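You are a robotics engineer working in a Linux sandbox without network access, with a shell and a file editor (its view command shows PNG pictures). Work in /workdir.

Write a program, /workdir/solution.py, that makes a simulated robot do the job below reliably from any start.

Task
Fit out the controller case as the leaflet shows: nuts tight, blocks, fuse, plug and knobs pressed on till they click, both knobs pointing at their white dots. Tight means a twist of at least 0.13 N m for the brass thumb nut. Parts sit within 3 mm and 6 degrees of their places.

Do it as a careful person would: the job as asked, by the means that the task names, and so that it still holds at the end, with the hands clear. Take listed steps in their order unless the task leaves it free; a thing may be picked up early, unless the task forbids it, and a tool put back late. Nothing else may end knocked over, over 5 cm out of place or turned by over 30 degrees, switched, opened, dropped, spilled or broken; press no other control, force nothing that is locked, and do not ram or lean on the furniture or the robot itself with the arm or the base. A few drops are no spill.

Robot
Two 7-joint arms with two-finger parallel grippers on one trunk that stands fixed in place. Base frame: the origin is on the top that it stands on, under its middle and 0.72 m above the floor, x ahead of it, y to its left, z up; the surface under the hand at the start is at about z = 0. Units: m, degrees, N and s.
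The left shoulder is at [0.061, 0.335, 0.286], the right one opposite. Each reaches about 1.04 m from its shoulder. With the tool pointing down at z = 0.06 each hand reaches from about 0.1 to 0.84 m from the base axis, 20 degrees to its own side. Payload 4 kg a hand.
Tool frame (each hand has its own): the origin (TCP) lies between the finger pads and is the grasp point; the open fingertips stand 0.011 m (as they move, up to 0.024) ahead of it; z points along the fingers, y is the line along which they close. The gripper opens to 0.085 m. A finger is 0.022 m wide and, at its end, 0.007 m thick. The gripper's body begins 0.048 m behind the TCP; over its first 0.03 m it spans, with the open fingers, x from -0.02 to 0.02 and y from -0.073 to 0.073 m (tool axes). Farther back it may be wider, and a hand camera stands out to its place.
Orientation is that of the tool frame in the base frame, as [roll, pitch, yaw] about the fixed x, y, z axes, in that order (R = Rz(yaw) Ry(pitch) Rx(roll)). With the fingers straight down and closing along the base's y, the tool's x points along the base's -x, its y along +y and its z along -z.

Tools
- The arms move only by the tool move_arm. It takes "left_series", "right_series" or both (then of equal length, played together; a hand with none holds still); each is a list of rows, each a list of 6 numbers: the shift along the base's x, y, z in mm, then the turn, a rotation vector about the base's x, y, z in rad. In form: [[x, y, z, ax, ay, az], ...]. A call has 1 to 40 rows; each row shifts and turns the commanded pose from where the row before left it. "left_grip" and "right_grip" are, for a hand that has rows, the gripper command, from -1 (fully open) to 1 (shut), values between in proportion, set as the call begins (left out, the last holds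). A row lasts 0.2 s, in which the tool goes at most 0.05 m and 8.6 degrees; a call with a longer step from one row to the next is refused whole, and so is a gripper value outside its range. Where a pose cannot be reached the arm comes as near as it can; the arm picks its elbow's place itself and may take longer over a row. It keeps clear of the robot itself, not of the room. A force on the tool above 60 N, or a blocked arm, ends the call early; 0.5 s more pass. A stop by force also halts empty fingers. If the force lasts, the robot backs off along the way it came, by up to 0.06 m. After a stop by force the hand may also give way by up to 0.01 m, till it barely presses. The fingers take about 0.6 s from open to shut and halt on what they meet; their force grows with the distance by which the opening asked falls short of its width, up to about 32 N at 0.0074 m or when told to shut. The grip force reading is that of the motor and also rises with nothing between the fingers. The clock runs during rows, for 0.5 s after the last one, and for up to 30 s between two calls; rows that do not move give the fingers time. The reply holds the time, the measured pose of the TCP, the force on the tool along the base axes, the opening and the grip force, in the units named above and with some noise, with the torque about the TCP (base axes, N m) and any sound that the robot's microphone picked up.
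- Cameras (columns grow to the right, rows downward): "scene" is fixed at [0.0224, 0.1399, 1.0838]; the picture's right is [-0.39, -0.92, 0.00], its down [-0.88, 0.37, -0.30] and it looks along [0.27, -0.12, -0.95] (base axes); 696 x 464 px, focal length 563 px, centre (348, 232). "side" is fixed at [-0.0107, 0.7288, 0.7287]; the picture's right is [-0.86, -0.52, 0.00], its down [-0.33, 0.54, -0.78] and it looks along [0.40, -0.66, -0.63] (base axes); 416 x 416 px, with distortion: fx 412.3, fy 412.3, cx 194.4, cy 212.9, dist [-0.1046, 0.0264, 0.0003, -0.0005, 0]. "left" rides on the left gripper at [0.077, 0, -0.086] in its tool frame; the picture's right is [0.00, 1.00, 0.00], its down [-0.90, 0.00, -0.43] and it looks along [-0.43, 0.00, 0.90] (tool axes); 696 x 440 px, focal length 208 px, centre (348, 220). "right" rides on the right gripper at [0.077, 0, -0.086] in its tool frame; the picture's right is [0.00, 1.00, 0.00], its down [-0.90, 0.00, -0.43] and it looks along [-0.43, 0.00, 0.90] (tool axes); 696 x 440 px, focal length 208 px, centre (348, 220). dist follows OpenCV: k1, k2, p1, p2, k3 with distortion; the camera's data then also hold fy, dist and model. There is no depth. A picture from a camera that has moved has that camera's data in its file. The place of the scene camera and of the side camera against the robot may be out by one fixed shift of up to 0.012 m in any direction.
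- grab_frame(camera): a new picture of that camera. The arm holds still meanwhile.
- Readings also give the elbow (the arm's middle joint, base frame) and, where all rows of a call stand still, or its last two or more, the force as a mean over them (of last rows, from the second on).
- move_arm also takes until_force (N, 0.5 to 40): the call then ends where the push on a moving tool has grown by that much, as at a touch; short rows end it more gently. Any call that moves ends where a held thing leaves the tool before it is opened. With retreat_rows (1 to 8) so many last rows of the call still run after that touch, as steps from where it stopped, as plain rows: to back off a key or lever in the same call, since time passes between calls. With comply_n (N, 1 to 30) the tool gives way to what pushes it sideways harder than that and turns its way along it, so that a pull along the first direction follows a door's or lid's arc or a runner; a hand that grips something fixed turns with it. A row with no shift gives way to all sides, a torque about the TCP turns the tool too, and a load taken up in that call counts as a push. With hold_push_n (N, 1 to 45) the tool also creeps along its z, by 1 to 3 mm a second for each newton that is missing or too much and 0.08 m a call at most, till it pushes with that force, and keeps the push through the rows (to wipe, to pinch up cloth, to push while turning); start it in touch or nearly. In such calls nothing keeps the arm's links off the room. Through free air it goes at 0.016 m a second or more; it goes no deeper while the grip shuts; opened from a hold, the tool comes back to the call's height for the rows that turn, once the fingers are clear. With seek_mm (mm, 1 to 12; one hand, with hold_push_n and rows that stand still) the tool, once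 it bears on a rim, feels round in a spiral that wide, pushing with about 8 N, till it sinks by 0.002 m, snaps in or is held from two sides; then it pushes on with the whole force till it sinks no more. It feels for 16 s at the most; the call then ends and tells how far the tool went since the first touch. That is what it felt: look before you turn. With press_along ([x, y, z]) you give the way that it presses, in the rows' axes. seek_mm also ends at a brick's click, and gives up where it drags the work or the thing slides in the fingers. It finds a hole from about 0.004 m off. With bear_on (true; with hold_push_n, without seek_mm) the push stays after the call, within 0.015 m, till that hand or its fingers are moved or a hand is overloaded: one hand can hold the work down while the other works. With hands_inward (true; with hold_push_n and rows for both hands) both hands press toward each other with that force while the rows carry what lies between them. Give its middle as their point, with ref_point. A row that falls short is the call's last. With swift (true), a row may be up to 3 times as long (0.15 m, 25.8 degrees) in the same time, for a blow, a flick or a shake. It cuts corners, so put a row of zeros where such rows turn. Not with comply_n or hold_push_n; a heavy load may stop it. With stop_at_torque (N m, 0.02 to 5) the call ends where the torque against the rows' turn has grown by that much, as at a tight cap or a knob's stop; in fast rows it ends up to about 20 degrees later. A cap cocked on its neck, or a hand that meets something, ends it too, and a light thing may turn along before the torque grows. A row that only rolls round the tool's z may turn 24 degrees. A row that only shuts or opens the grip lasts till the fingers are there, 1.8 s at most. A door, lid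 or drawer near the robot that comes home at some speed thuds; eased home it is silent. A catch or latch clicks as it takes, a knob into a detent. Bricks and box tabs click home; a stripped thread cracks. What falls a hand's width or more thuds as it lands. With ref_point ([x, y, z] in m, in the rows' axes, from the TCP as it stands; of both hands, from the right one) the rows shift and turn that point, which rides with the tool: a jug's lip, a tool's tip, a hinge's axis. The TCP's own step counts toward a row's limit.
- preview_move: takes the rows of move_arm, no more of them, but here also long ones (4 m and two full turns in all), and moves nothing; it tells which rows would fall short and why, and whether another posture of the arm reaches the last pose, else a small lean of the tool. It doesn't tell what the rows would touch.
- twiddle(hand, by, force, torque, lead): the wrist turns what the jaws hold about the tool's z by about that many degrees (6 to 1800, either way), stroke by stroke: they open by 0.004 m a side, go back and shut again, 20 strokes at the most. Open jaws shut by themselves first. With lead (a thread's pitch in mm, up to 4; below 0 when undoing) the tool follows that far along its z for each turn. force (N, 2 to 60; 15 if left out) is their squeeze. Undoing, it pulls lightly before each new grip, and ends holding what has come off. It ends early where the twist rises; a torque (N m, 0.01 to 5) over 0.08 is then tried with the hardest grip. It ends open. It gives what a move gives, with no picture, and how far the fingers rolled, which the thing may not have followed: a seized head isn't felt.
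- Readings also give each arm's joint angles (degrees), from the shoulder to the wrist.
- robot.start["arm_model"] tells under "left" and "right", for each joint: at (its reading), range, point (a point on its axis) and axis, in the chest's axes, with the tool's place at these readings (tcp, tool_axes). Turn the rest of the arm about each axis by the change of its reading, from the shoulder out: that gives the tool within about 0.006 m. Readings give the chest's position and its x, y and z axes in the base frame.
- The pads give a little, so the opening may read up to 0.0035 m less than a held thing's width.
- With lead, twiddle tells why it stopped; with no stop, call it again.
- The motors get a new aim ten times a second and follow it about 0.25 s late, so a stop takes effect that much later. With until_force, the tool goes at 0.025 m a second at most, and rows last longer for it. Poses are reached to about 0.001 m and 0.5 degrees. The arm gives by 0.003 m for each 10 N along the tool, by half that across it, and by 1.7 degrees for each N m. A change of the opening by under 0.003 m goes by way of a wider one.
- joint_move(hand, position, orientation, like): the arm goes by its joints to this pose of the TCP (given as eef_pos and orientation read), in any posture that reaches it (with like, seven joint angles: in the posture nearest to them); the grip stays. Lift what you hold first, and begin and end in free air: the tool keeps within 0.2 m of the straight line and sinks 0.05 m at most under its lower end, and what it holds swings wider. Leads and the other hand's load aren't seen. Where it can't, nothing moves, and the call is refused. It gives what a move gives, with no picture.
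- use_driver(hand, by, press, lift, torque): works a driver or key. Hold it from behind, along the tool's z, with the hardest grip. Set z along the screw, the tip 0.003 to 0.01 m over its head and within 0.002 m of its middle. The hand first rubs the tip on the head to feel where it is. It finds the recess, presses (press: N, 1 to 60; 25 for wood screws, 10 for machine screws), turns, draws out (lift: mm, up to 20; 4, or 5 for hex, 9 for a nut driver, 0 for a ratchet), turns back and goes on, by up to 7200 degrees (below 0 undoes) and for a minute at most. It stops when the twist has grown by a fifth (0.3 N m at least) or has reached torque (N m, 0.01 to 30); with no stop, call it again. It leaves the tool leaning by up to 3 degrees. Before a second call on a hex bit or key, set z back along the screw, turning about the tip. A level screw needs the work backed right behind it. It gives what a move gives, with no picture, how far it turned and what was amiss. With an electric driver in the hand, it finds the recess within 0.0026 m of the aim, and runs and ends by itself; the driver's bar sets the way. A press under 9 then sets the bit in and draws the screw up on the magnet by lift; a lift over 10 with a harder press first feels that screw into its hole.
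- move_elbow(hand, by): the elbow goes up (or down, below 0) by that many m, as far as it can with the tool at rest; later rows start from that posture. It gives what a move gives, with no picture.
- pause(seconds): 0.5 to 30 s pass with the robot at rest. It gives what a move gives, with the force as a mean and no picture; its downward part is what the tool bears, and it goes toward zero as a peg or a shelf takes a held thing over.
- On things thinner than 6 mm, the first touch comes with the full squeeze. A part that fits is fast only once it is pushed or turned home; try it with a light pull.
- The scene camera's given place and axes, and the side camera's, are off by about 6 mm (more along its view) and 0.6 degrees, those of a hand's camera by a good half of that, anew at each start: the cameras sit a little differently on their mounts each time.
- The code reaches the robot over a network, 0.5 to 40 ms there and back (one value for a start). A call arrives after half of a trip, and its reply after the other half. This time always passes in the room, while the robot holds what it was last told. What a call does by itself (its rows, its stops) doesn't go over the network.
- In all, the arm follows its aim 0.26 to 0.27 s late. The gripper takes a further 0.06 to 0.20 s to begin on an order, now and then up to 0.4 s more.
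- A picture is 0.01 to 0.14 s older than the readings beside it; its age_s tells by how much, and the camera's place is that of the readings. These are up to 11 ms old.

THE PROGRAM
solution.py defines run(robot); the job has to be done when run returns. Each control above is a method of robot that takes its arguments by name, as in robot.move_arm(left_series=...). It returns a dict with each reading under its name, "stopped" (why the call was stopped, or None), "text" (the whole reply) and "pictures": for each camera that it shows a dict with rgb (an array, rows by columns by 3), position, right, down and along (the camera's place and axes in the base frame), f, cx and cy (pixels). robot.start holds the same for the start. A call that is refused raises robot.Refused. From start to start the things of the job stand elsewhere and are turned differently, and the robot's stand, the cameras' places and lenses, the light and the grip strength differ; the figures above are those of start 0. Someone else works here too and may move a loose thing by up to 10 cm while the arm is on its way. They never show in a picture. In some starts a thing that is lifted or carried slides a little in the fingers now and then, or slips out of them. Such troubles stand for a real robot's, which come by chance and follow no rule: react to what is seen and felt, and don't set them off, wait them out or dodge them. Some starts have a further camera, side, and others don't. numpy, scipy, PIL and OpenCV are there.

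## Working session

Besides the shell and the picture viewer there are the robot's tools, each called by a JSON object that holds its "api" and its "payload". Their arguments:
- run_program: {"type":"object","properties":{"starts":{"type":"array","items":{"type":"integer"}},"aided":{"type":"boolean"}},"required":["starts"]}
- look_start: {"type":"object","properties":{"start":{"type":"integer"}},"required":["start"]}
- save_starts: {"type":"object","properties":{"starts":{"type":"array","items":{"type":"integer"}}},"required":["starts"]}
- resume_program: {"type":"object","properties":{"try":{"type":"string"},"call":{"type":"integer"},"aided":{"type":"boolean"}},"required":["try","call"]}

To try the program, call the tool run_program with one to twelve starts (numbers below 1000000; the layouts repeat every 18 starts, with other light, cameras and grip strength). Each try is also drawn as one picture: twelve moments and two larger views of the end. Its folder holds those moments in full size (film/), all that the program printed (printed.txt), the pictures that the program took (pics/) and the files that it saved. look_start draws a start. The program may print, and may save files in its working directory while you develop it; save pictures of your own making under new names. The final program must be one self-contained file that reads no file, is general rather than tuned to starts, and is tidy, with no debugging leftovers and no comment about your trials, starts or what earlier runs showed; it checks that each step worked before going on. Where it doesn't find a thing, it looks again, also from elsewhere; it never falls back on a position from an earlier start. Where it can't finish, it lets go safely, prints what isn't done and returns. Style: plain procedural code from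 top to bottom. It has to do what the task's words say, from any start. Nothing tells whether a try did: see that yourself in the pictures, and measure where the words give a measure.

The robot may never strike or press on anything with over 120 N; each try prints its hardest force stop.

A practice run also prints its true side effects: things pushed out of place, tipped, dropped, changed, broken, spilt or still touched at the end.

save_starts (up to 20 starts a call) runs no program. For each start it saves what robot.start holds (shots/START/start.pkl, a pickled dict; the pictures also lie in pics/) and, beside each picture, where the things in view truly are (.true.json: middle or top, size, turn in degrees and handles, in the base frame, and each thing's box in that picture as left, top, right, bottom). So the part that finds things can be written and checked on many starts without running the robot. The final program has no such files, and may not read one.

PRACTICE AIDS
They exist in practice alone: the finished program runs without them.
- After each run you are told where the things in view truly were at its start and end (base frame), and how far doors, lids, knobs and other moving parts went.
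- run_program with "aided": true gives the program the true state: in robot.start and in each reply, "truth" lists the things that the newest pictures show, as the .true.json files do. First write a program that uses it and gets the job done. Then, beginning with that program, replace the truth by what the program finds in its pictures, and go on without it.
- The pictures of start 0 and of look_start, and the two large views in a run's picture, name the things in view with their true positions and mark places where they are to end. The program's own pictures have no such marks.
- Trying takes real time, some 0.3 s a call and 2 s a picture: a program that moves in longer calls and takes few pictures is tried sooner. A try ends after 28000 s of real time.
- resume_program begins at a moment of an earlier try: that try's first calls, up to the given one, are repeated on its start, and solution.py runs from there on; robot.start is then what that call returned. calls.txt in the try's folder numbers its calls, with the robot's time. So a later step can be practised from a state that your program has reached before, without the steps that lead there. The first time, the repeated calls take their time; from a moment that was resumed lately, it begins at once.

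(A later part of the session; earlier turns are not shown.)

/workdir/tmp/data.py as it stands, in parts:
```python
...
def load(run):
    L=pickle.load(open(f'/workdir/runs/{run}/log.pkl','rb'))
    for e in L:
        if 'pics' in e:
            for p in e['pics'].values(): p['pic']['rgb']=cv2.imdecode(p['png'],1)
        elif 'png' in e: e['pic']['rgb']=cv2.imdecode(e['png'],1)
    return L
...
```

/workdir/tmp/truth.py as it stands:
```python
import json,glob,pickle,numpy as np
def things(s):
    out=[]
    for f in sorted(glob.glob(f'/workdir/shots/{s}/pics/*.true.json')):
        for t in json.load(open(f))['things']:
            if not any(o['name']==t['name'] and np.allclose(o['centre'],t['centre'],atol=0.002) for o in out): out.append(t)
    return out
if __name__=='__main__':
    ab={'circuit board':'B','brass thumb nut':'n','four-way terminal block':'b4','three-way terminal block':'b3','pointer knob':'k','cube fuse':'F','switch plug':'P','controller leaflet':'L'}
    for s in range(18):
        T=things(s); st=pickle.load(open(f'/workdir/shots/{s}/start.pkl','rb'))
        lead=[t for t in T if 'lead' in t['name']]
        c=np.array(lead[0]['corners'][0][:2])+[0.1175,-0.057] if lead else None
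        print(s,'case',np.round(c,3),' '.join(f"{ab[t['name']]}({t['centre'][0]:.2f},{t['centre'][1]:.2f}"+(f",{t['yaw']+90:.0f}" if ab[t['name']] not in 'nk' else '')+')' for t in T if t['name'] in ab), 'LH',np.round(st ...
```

```bash
cd /workdir; cat src/c_look.py src/c_see.py; cat tmp/dev.py tmp/env.py tmp/data.py
```

```text
# ---------------------------------------------------------------- taking pictures

LENS = np.array([77.0, 0.0, -86.0])


def vantage(hand, eye, target, yaws):
    """The handiest tool pose with the camera at eye and the target in view, with its cost."""
    boxes, balls, now = obstacles(hand), gripper(85), joints(hand)
    options = []
    for yaw, lean in itertools.product(yaws, (0, 15, 30, 45, -15)):
        T = turn("z", yaw) @ turn("y", -lean) @ DOWN
        T[:3, 3] = eye - T[:3, :3] @ LENS
        x, y, z = apply(inv(T), target) - LENS
        q = solve(hand, T)
        if q is not None and T[2, 3] > HOVER - 25 and -0.55 < x / z < 0.22 and abs(y) < z:
            options.append((np.abs(q - now).max() + 3 * abs(lean), q, T))
    for cost, q, T in sorted(options, key=lambda option: option[0]):
        if clearance(hand, q, balls, boxes) > 15:
            return cost, T
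    return np.inf, None


# ---------------------------------------------------------------- pictures

def view_of(picture, hand=None):
    """A picture with its camera; the pixels that the fingers cover are marked as not free."""
    u, _, v = np.linalg.svd(np.array([picture["right"], picture["down"], picture["along"]]).T)
    given = shift(*np.array(picture["position"]) * 1000)
    given[:3, :3] = u @ v
    rgb = picture["rgb"].astype(np.float32)
    view = SimpleNamespace(rgb=rgb, given=given, hand=hand, f=picture["f"], free=np.ones(rgb.shape[:2], np.float32),
                           centre=np.array([picture["cx"], picture["cy"]]) - 0.5)
    if hand:
        balls = gripper(opening(hand))
        for side in (-1, 1):
            finger = balls[(balls[:, 3] == 0) & (balls[:, 1] * side >= 0), :3]
            for piece in (finger[finger[:, 2] > -25], finger[finger[:, 2] < -10]):
                hull = cv2.convexHull(project(view, apply(where(hand), piece)).astype(np.int32))
                cv2.fillConvexPoly(view.free, hull, 0)
        view.free[360:] = 0
        view.free = cv2.erode(view.free, np.ones((7, 7)))
    return view


def camera(view):
    return view.given @ S.mount[view.hand]


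def project(view, points):
    T = camera(view)
    p = (points - T[:3, 3]) @ T[:3, :3]
    return p[..., :2] / np.maximum(p[..., 2:], 1e-3) * view.f + view.centre


def ground(view, pixels, z):
    """Where the rays through these pixels meet the level plane at height z."""
    T = camera(view)
    rays = (np.asarray(pixels) - view.centre) / view.f @ T[:3, :2].T + T[:3, 2]
    return T[:3, 3] + rays * (z - T[2, 3]) / np.minimum(rays[..., 2:], -1e-3)


def sample(image, pixels):
    """The image's values at a 2-D array of pixel positions; zero outside."""
    pixels = np.clip(pixels, -9, 9999).astype(np.float32)
    return cv2.remap(image, pixels[..., 0], pixels[..., 1], cv2.INTER_LINEAR)


def plane(T, half_x, half_y, step):
    """A raster of points in the x-y plane of a frame, x along its columns."""
    x, y = np.meshgrid(np.arange(-half_x, half_x + step / 2, step), np.arange(-half_y, half_y + step / 2, step))
    return apply(T, np.stack([x, y, 0 * x], -1))


def sweep(feature, points, step, pattern, half, yaws):
    """The best score and flat pose of a pattern(x, y) on a feature map over a raster of points."""
    best = (-np.inf, None)
    for yaw in yaws:
        local = plane(turn("z", -yaw), half, half, step)
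        template = pattern(local[..., 0], local[..., 1]).astype(np.float32)
        _, score, _, (i, j) = cv2.minMaxLoc(cv2.matchTemplate(feature, template, cv2.TM_CCORR))
        if score > best[0]:
            x, y, z = points[j + len(local) // 2, i + len(local) // 2]
            best = (score, flat(x, y, yaw, z))
    return best


def spot(view, T, radii, reach):
    """The pixel of a round mark near the origin of T, or None.

    radii: where it turns from dark to bright, and back to dark.
    """
    step, size = 0.4, 0.4 * np.ceil((radii[1] + (2 if radii[1] < 99 else -94)) / 0.4)
    pixels = project(view, plane(T, size + reach, size + reach, step))
    n = len(pixels) // 2
    if sample(view.free, pixels)[n - 6:n + 7, n - 6:n + 7].min() < 1:
        return None
    r = norm(plane(np.eye(4), size, size, step), axis=2)
    template = cv2.GaussianBlur(((r >= radii[0]) & (r < radii[1])).astype(np.float32), (0, 0), 1.5)
    match = cv2.matchTemplate(sample(view.rgb.sum(2), pixels), template, cv2.TM_CCOEFF_NORMED)
    _, score, _, (i, j) = cv2.minMaxLoc(match)
    if score < 0.65 or min(i, j) == 0 or max(i, j) == len(match) - 1:
        return None
    fine = [(c - a) / (2 * (2 * b - a - c) + 1e-9) for a, b, c in (match[j, i - 1:i + 2], match[j - 1:j + 2, i])]
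    return project(view, apply(T, np.r_[(np.array([i, j]) + fine) * step - reach, 0]))


def sightings(views, T, marks, reach):
    found = [(view, point, spot(view, T @ shift(*point), radii, reach)) for view in views for point, radii in marks]
    return [f for f in found if f[2] is not None]


def misfit(seen, T):
    return np.concatenate([project(view, apply(T, point)) - pixel for view, point, pixel in seen])


# ---------------------------------------------------------------- the case

def rim_pattern(x, y):
    d = np.abs(np.maximum(np.abs(x) - 136.5, np.abs(y) - 87))
    line, beside = d < 3.5, (d > 7) & (d < 16)
    return line / line.sum() - beside / beside.sum()


def guess_case(view):
    """The score and pose of the likeliest rim: a bright line in the blue channel."""
    points = plane(shift(450, 0, RIM), 600, 900, 3)
    pixels = project(view, points)
    blue = np.log(sample(view.rgb[..., 2], pixels) + 20)
    ridge = np.clip(cv2.morphologyEx(blue, cv2.MORPH_TOPHAT, np.ones((5, 5))), 0, 0.25)
    ridge *= cv2.erode(sample(view.free, pixels), np.ones((5, 5)))
    return sweep(ridge, points, 3, rim_pattern, 183, np.arange(-90, 90, 2))


def calibrate(hand, views):
    """Fit the camera's true seat on the hand, and the case's pose, to the four lid screw holes."""
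    marks = [(hole, (2.6, 99)) for hole in CASE_HOLES]
    before, spread = S.mount[hand], np.array([4, 4, 4, 0.4, 0.4, 0.4])
    x = np.r_[np.zeros(6), S.case[:2, 3], heading(S.case[:2, 0])]

    def residuals(x):
        S.mount[hand] = nudge(x[:6])
        return np.r_[misfit(seen, flat(*x[6:])), 0.15 * x[:6] / spread]

    for reach, scale in ((16, 3), (6, 0.5), (2, 0.2)):
        seen = sightings(views, flat(*x[6:]), marks, reach)
        if len(seen) < 8:
            S.mount[hand] = before
            return None
        x = least_squares(residuals, x, loss="soft_l1", f_scale=scale).x
    if np.median(np.abs(residuals(x))) > 0.4:
        S.mount[hand] = before
        return None
    S.debug = (len(seen), np.sqrt(np.mean(residuals(x) ** 2)), x)
    return flat(*x[6:])

# ---- dev helpers
import pickle
KIND={'circuit board':'board','brass thumb nut':'nut','four-way terminal block':'block4','three-way terminal block':'block3','pointer knob':'knob','cube fuse':'fuse','switch plug':'plug'}
LOG=[]
def true_things(t):
    t=t['things'] if isinstance(t,dict) else t
    out=[]
    for x in t:
        if x['name'] in KIND:
            k=KIND[x['name']]; c=np.array(x['centre'])*1000
            T=flat(c[0],c[1],x['yaw']+90,c[2])
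            if k=='board': T=T@shift(SINK[0],0,0)
            out.append(SimpleNamespace(kind=k,T=T,tilt=x['tilt']))
    return out
def snap(cam,tag):
    r=S.robot.grab_frame(camera=cam); p=r['pictures'][cam]
    LOG.append(dict(tag=tag,cam=cam,pic={k:v for k,v in p.items() if k!='rgb'},png=cv2.imencode('.png',p['rgb'])[1],truth=r.get('truth'),read={k:v for k,v in S.reply.items() if k not in('pictures','text','truth','arm_model')}))
    return r
def dump(): pickle.dump(LOG,open('log.pkl','wb'))
import sys,time; sys.path.insert(0,'/workdir/tmp')
from data import *
exec(''.join(open(f'/workdir/src/{n}.py').read() for n in SRC))
np.set_printoptions(suppress=True,precision=2,linewidth=200)
import json
S.mount={None:np.eye(4),'left':np.eye(4),'right':np.eye(4)}
def mk(e):
    S.reply=e['read']; return view_of(e['pic'],e['cam'])
def truecase(L):
    lead=[x for x in L[0]['truth'] if 'lead' in x['name']][0]; cs=[c for c in lead['corners'] if abs(c[2]-0.057)<0.0015]
    c=np.array(cs[0])*1000-SWITCH; return flat(c[0],c[1],0)
import pickle,glob,cv2,numpy as np
def load(run):
    L=pickle.load(open(f'/workdir/runs/{run}/log.pkl','rb'))
    for e in L:
        if 'pics' in e:
            for p in e['pics'].values(): p['pic']['rgb']=cv2.imdecode(p['png'],1)
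        elif 'png' in e: e['pic']['rgb']=cv2.imdecode(e['png'],1)
    return L
def sheet(ims,n,fn='/workdir/tmp/a.png'):
    ims=list(ims)
    while len(ims)%n: ims.append(ims[0]*0)
    cv2.imwrite(fn,np.vstack([np.hstack(ims[i:i+n]) for i in range(0,len(ims),n)])[...,::-1])
RUNS=sorted([r.split('/')[-1] for r in glob.glob('/workdir/runs/01[23]_*')],key=lambda r:int(r.split('start')[1]))
def tt(e):
    t=e['truth']; return t['things'] if isinstance(t,dict) else t
```

```bash
cd /workdir; cat tmp/collect.py; cat tmp/fake.py; python -c "
import json;d=json.load(open('shots/7/pics/'+sorted(__import__('os').listdir('shots/7/pics'))[-1])) if 0 else None
import glob
print(glob.glob('shots/7/*/*')+glob.glob('shots/7/*'))
"
```

```text
def eye_look(target,off,h,tag,yaws=range(0,360,15),hands=None):
    target=np.array(target,float); eye=np.r_[target[:2]+off,h]
    best=None
    for hand in hands or sorted(SIDE,key=lambda n:n!=S.working):
        c,T=vantage(hand,eye,target,yaws)
        if T is None:
            keep=S.reply; 
        if T is not None: best=hand; break
    if best is None: print('no view',tag); return
    try:
        take_turn(best); c,T=vantage(best,eye,target,yaws); travel(best,T); snap(best,tag)
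    except Trouble as e: print(tag,'trouble',e); return

    return best
def run(robot):
    import time; t0=time.time()
    S.robot=robot; S.reply=robot.start; S.clicked=False; S.working=None; S.fitted=[]
    S.aim={h:where(h) for h in SIDE}
    tr=robot.start['truth']; tr=tr['things'] if isinstance(tr,dict) else tr
    S.things=true_things(tr)
    lead=[x for x in tr if 'lead' in x['name']][0]; cs=[c for c in lead['corners'] if abs(c[2]-0.057)<0.0015]
    c=np.array(cs[0])*1000-SWITCH; S.case=flat(c[0],c[1],0)
    L=[x for x in tr if 'leaflet' in x['name']]
    S.leaflet=flat(L[0]['centre'][0]*1000,L[0]['centre'][1]*1000,L[0]['yaw']+90)@shift(-96.5) if L else S.case@shift(150,110)

    LOG.append(dict(tag='start',truth=tr,pics={n:dict(pic={k:v for k,v in p.items() if k!='rgb'},png=cv2.imencode('.png',p['rgb'])[1]) for n,p in robot.start['pictures'].items()}))
    C=apply(S.case,(0,0,RIM))
    try:
      for hand in ('right','left'):
        if norm((C-shoulder(hand))[:2])>800: continue
        take_turn(hand)
        for off,h,yaws in (((0,-20),290,(90,)),((0,-60),226,(90,)),((-60,-40),400,(45,60,30)),((0,20),290,(-90,)),((0,60),226,(-90,)),((-60,40),400,(-45,-60,-30))):
            eye_look(C,off,h,'cal',yaws,[hand])
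        s=SIDE[hand]
        eye_look(C+(-30,s*250,-78),(0,-s*30),380,'survey',(s*90,s*75,s*105,0,s*15),[hand])
        eye_look(C+(-220,s*150,-78),(0,-s*30),330,'survey',hands=[hand])
      for t in sorted(S.things,key=lambda t:-t.T[1,3]):
        p=t.T[:3,3]; hs=sorted(SIDE,key=lambda n:norm((p-shoulder(n))[:2])+(600 if norm((p-shoulder(n))[:2])<200 else 0))
        if norm((C-shoulder('left'))[:2])>800: hs=['right']
        for off in ((-45,45),(-45,-45)):
            hand=eye_look(p,off,226 if t.kind!='board' else 270,'side '+t.kind,hands=hs)
        if hand is None: continue
        opts=[]
        for yaw in (range(0,360,30) if t.kind in ROUND else (heading(t.T[:2,0])+90,heading(t.T[:2,0])-90)):
            for lean in (0,15,-15,30,-30,45,-45):
                T=flat(p[0],p[1],yaw,20)@turn('y',-lean)@DOWN@shift(z=-15); T=shift(z=45 if t.kind!='board' else 60)@T
                q=solve(hand,T)
                if q is not None and clearance(hand,q,gripper(35),obstacles(hand))>6: opts.append((abs(lean)*5+np.abs(q-joints(hand)).max(),T))
        if not opts or solve(hand,at_height(min(opts,key=lambda o:o[0])[1],HOVER)) is None: print('no pregrasp',t.kind); continue
        T=min(opts,key=lambda o:o[0])[1]
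        try:
            grip(hand,35); travel(hand,at_height(T,HOVER)); step_to(hand,T); snap(hand,'pre '+t.kind); rise(hand)
        except Trouble as e: print('pre trouble',e)
    finally:
        dump(); print('done sim',S.reply['time_s'],'wall',time.time()-t0)
import sys,pickle,numpy as np
sys.path.insert(0,'/workdir/tmp')
from truth import things
from scipy.spatial.transform import Rotation
class Fake:
    class Refused(Exception): pass
    def __init__(s,n,g):
        s.g=g; s.start=pickle.load(open(f'/workdir/shots/{n}/start.pkl','rb')); s.start['truth']=things(n); s.r=dict(s.start); s.r['text']=''
    def put(s,h,T,q):
        s.r=dict(s.r); s.r[h+'_eef_pos']=list(T[:3,3]/1000); s.r[h+'_orientation']=list(Rotation.from_matrix(T[:3,:3]).as_euler('xyz',degrees=True)); s.r[h+'_joint angles']=list(q)
    def joint_move(s,hand,position,orientation,like):
        s.r['time_s']+=1+np.abs(np.array(like)-s.r[hand+'_joint angles']).max()/20
        s.put(hand,s.g['links'](hand,np.array(like))[2],like); return s.r
    def move_arm(s,**k):
        for h in ('left','right'):
            if h+'_series' in k:
                T=s.g['where'](h)
                for row in k[h+'_series']:
                    T[:3,3]+=row[:3]; T[:3,:3]=Rotation.from_rotvec(row[3:]).as_matrix()@T[:3,:3]
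                q=s.g['solve'](h,T)
                if q is None: print('FAKE: unreachable row'); q=s.r[h+'_joint angles']
                s.put(h,T,q); s.r['time_s']+=0.5+0.2*len(k[h+'_series'])
                if h+'_grip' in k: s.r[h+'_finger_gap']=0.0425*(1-k[h+'_grip'])
        return s.r
    def grab_frame(s,camera): return dict(pictures=s.start['pictures'],truth=s.start['truth'])
if __name__=='__main__':
    import os; os.chdir('/workdir/tmp')
    for n in map(int,sys.argv[1:]):
        g={}; exec(open('/workdir/solution.py').read(),g); print('=====',n); g['run'](Fake(n,g))
['shots/7/pics/000_scene.png', 'shots/7/pics/000_left.json', 'shots/7/pics/000_left.png', 'shots/7/pics/000_side.true.json', 'shots/7/pics/000_scene.json', 'shots/7/pics/000_scene.true.json', 'shots/7/pics/000_right.true.json', 'shots/7/pics/000_right.png', 'shots/7/pics/000_left.true.json', 'shots/7/pics/000_side.json', 'shots/7/pics/000_right.json', 'shots/7/pics/000_side.png', 'shots/7/start.pkl', 'shots/7/pics']
```

View /workdir/start0/pics/000_scene.png

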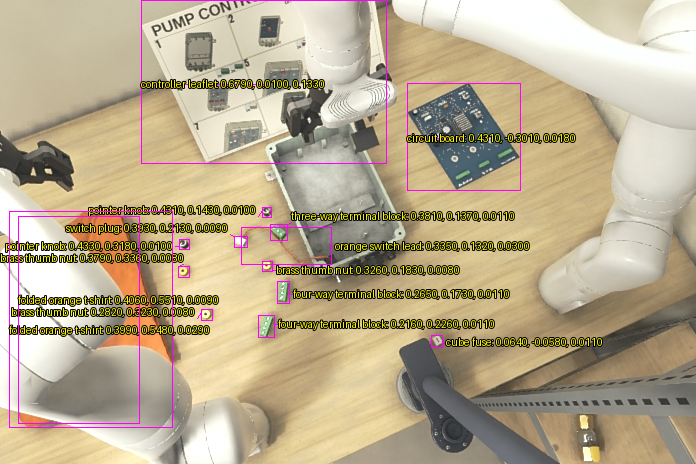

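```bash
cd /workdir; cat tmp/truth.py; python - <<'E'
import sys; sys.path.insert(0,'tmp')
from truth import things
for n in (7,8):
    for x in things(n):
        if 'plug' in x['name'] or 'lead' in x['name']: print(n,x)
import numpy as np
for n in range(18):
    t=things(n); 
    print(n,' '.join(f"{x['name'].split()[-1][:4]}({x['centre'][0]*1000:.0f},{x['centre'][1]*1000:.0f},{(x['yaw']+90+180)%360-180:.0f})" for x in t if x['name'].split()[-1] in('plug','fuse','board','block','nut','knob')))
E
```

```text
import json,glob,pickle,numpy as np
def things(s):
    out=[]
    for f in sorted(glob.glob(f'/workdir/shots/{s}/pics/*.true.json')):
        for t in json.load(open(f))['things']:
            if not any(o['name']==t['name'] and np.allclose(o['centre'],t['centre'],atol=0.002) for o in out): out.append(t)
    return out
if __name__=='__main__':
    ab={'circuit board':'B','brass thumb nut':'n','four-way terminal block':'b4','three-way terminal block':'b3','pointer knob':'k','cube fuse':'F','switch plug':'P','controller leaflet':'L'}
    for s in range(18):
        T=things(s); st=pickle.load(open(f'/workdir/shots/{s}/start.pkl','rb'))
        lead=[t for t in T if 'lead' in t['name']]
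        c=np.array(lead[0]['corners'][0][:2])+[0.1175,-0.057] if lead else None
        print(s,'case',np.round(c,3),' '.join(f"{ab[t['name']]}({t['centre'][0]:.2f},{t['centre'][1]:.2f}"+(f",{t['yaw']+90:.0f}" if ab[t['name']] not in 'nk' else '')+')' for t in T if t['name'] in ab), 'LH',np.round(st['left_eef_pos'],2),'RH',np.round(st['right_eef_pos'],2), list(st['pictures']))
7 {'name': 'switch plug', 'centre': [0.456, 0.183, 0.007], 'size': [0.021, 0.013, 0.018], 'yaw': 9.0, 'tilt': 90, 'foot_top_z': [0.0, 0.013], 'box': [224, 148, 239, 161]}
7 {'name': 'orange switch lead', 'centre': [0.354, 0.149, 0.042], 'corners': [[0.277, 0.068, 0.057], [0.277, 0.068, 0.057], [0.456, 0.186, 0.025], [0.456, 0.187, 0.013]], 'top_z': 0.08, 'box': [98, 30, 232, 156]}
8 {'name': 'switch plug', 'centre': [0.016, 0.111, 0.012], 'size': [0.021, 0.013, 0.018], 'yaw': -159.0, 'tilt': 44, 'foot_top_z': [0.0, 0.024]}
8 {'name': 'orange switch lead', 'centre': [0.12, 0.122, 0.043], 'corners': [[0.013, 0.118, 0.011], [0.177, 0.068, 0.057], [0.189, 0.118, 0.076], [0.009, 0.124, 0.002]], 'top_z': 0.079}
0 boar(431,-301,5) nut(282,323,2) nut(379,336,-160) nut(326,183,-162) bloc(216,226,49) bloc(381,137,-62) bloc(265,173,61) knob(431,143,25) knob(433,318,-63) fuse(64,-58,96) plug(393,213,130)
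1 boar(689,-728,28) nut(518,-362,-173) nut(565,-203,-133) nut(576,-134,-58) bloc(477,-402,27) bloc(464,-313,-4) bloc(658,-276,30) knob(711,-222,-82) knob(580,-60,43) fuse(941,-615,-35) plug(663,-211,73)
2 boar(339,-224,29) nut(312,337,151) nut(452,353,28) nut(485,218,-178) bloc(284,245,168) bloc(428,297,114) bloc(375,214,-36) knob(474,264,17) knob(552,279,7) fuse(107,-27,159) plug(491,162,84)
3 boar(384,-300,-84) nut(227,247,142) nut(328,297,83) nut(441,236,-142) bloc(179,174,39) bloc(349,232,88) bloc(387,284,170) knob(432,292,-126) knob(556,297,61) fuse(205,-359,-142) plug(393,214,164)
4 boar(381,-238,-109) nut(289,210,36) nut(305,351,52) nut(280,304,-105) bloc(184,310,-46) bloc(364,233,102) bloc(525,191,-20) knob(600,282,-39) knob(518,248,-159) fuse(154,-143,-123) plug(462,150,-170)
5 boar(313,-232,178) nut(169,325,157) nut(298,227,9) nut(491,223,58) bloc(245,161,32) bloc(303,287,-13) bloc(375,212,-5) knob(551,301,75) knob(600,310,178) fuse(322,-362,-171) plug(464,165,-129)
6 boar(272,-185,9) nut(243,218,-23) nut(398,297,176) nut(481,293,-64) bloc(181,197,-42) bloc(302,243,-20) bloc(422,210,-7) knob(480,236,167) knob(377,243,-83) fuse(317,-330,-20) plug(462,136,-129)
7 boar(226,-376,79) nut(311,347,-33) nut(350,303,164) nut(344,189,-58) bloc(249,152,98) bloc(268,232,44) bloc(429,138,-131) knob(547,226,116) knob(608,247,-69) fuse(440,-251,-138) plug(456,183,99)
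8 boar(290,-234,-51) nut(76,187,-91) nut(388,254,56) nut(422,184,-176) bloc(79,105,-135) bloc(343,211,-15) bloc(297,219,-84) knob(356,144,-95) knob(452,308,-69) fuse(149,-403,-93) plug(16,111,-69)
9 boar(395,-533,25) nut(255,-109,-112) nut(216,-38,-46) nut(361,21,161) bloc(113,-234,124) bloc(248,-178,-152) bloc(412,-87,95) knob(503,-118,37) knob(566,-34,-36) fuse(219,-373,-70) plug(485,-178,-2)
10 boar(337,-292,145) nut(118,279,-155) nut(338,197,-158) nut(243,308,-71) bloc(146,131,-45) bloc(287,137,9) bloc(376,210,-6) knob(452,271,-31) knob(366,329,132) fuse(28,-203,-48) plug(430,152,-25)
11 boar(249,-246,-111) nut(37,257,6) nut(325,330,28) nut(368,247,111) bloc(193,264,111) bloc(204,213,86) bloc(251,250,17) knob(305,238,69) knob(415,146,88) fuse(105,-162,128) plug(361,145,-120)
12 boar(401,-288,-81) nut(155,218,50) nut(454,292,-129) nut(345,342,-152) bloc(214,238,6) bloc(259,229,3) bloc(478,209,23) knob(401,284,-7) knob(396,331,-140) fuse(283,-287,-92) plug(466,137,145)
13 boar(383,-286,106) nut(221,250,-164) nut(318,194,-154) nut(490,277,9) bloc(339,130,-167) bloc(228,211,73) bloc(430,257,31) knob(502,235,-22) knob(388,222,-110) fuse(75,-192,113) plug(495,178,-82)
14 boar(353,-230,-171) nut(190,324,63) nut(294,346,-102) nut(396,307,105) bloc(132,219,120) bloc(323,238,-64) bloc(501,179,-59) knob(406,207,81) knob(372,265,-50) fuse(141,-269,-13) plug(454,137,-7)
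15 boar(108,-574,-103) nut(147,-50,156) nut(366,24,-166) nut(392,-20,155) bloc(218,-33,89) bloc(312,-23,1) bloc(237,-126,-83) knob(371,-110,-87) knob(465,88,30) fuse(335,-548,132) plug(443,-63,72)
16 boar(354,-234,-61) nut(155,251,-91) nut(447,248,-100) nut(291,234,-63) bloc(87,203,-21) bloc(200,265,153) bloc(275,154,49) knob(467,314,-108) knob(510,300,154) fuse(153,-79,-100) plug(392,214,-143)
17 boar(195,-571,-40) nut(222,69,131) nut(341,89,119) nut(489,29,76) bloc(165,-97,2) bloc(408,4,13) bloc(338,18,-24) knob(475,-107,164) knob(430,-56,-124) fuse(249,-397,-31) plug(439,-95,6)
```

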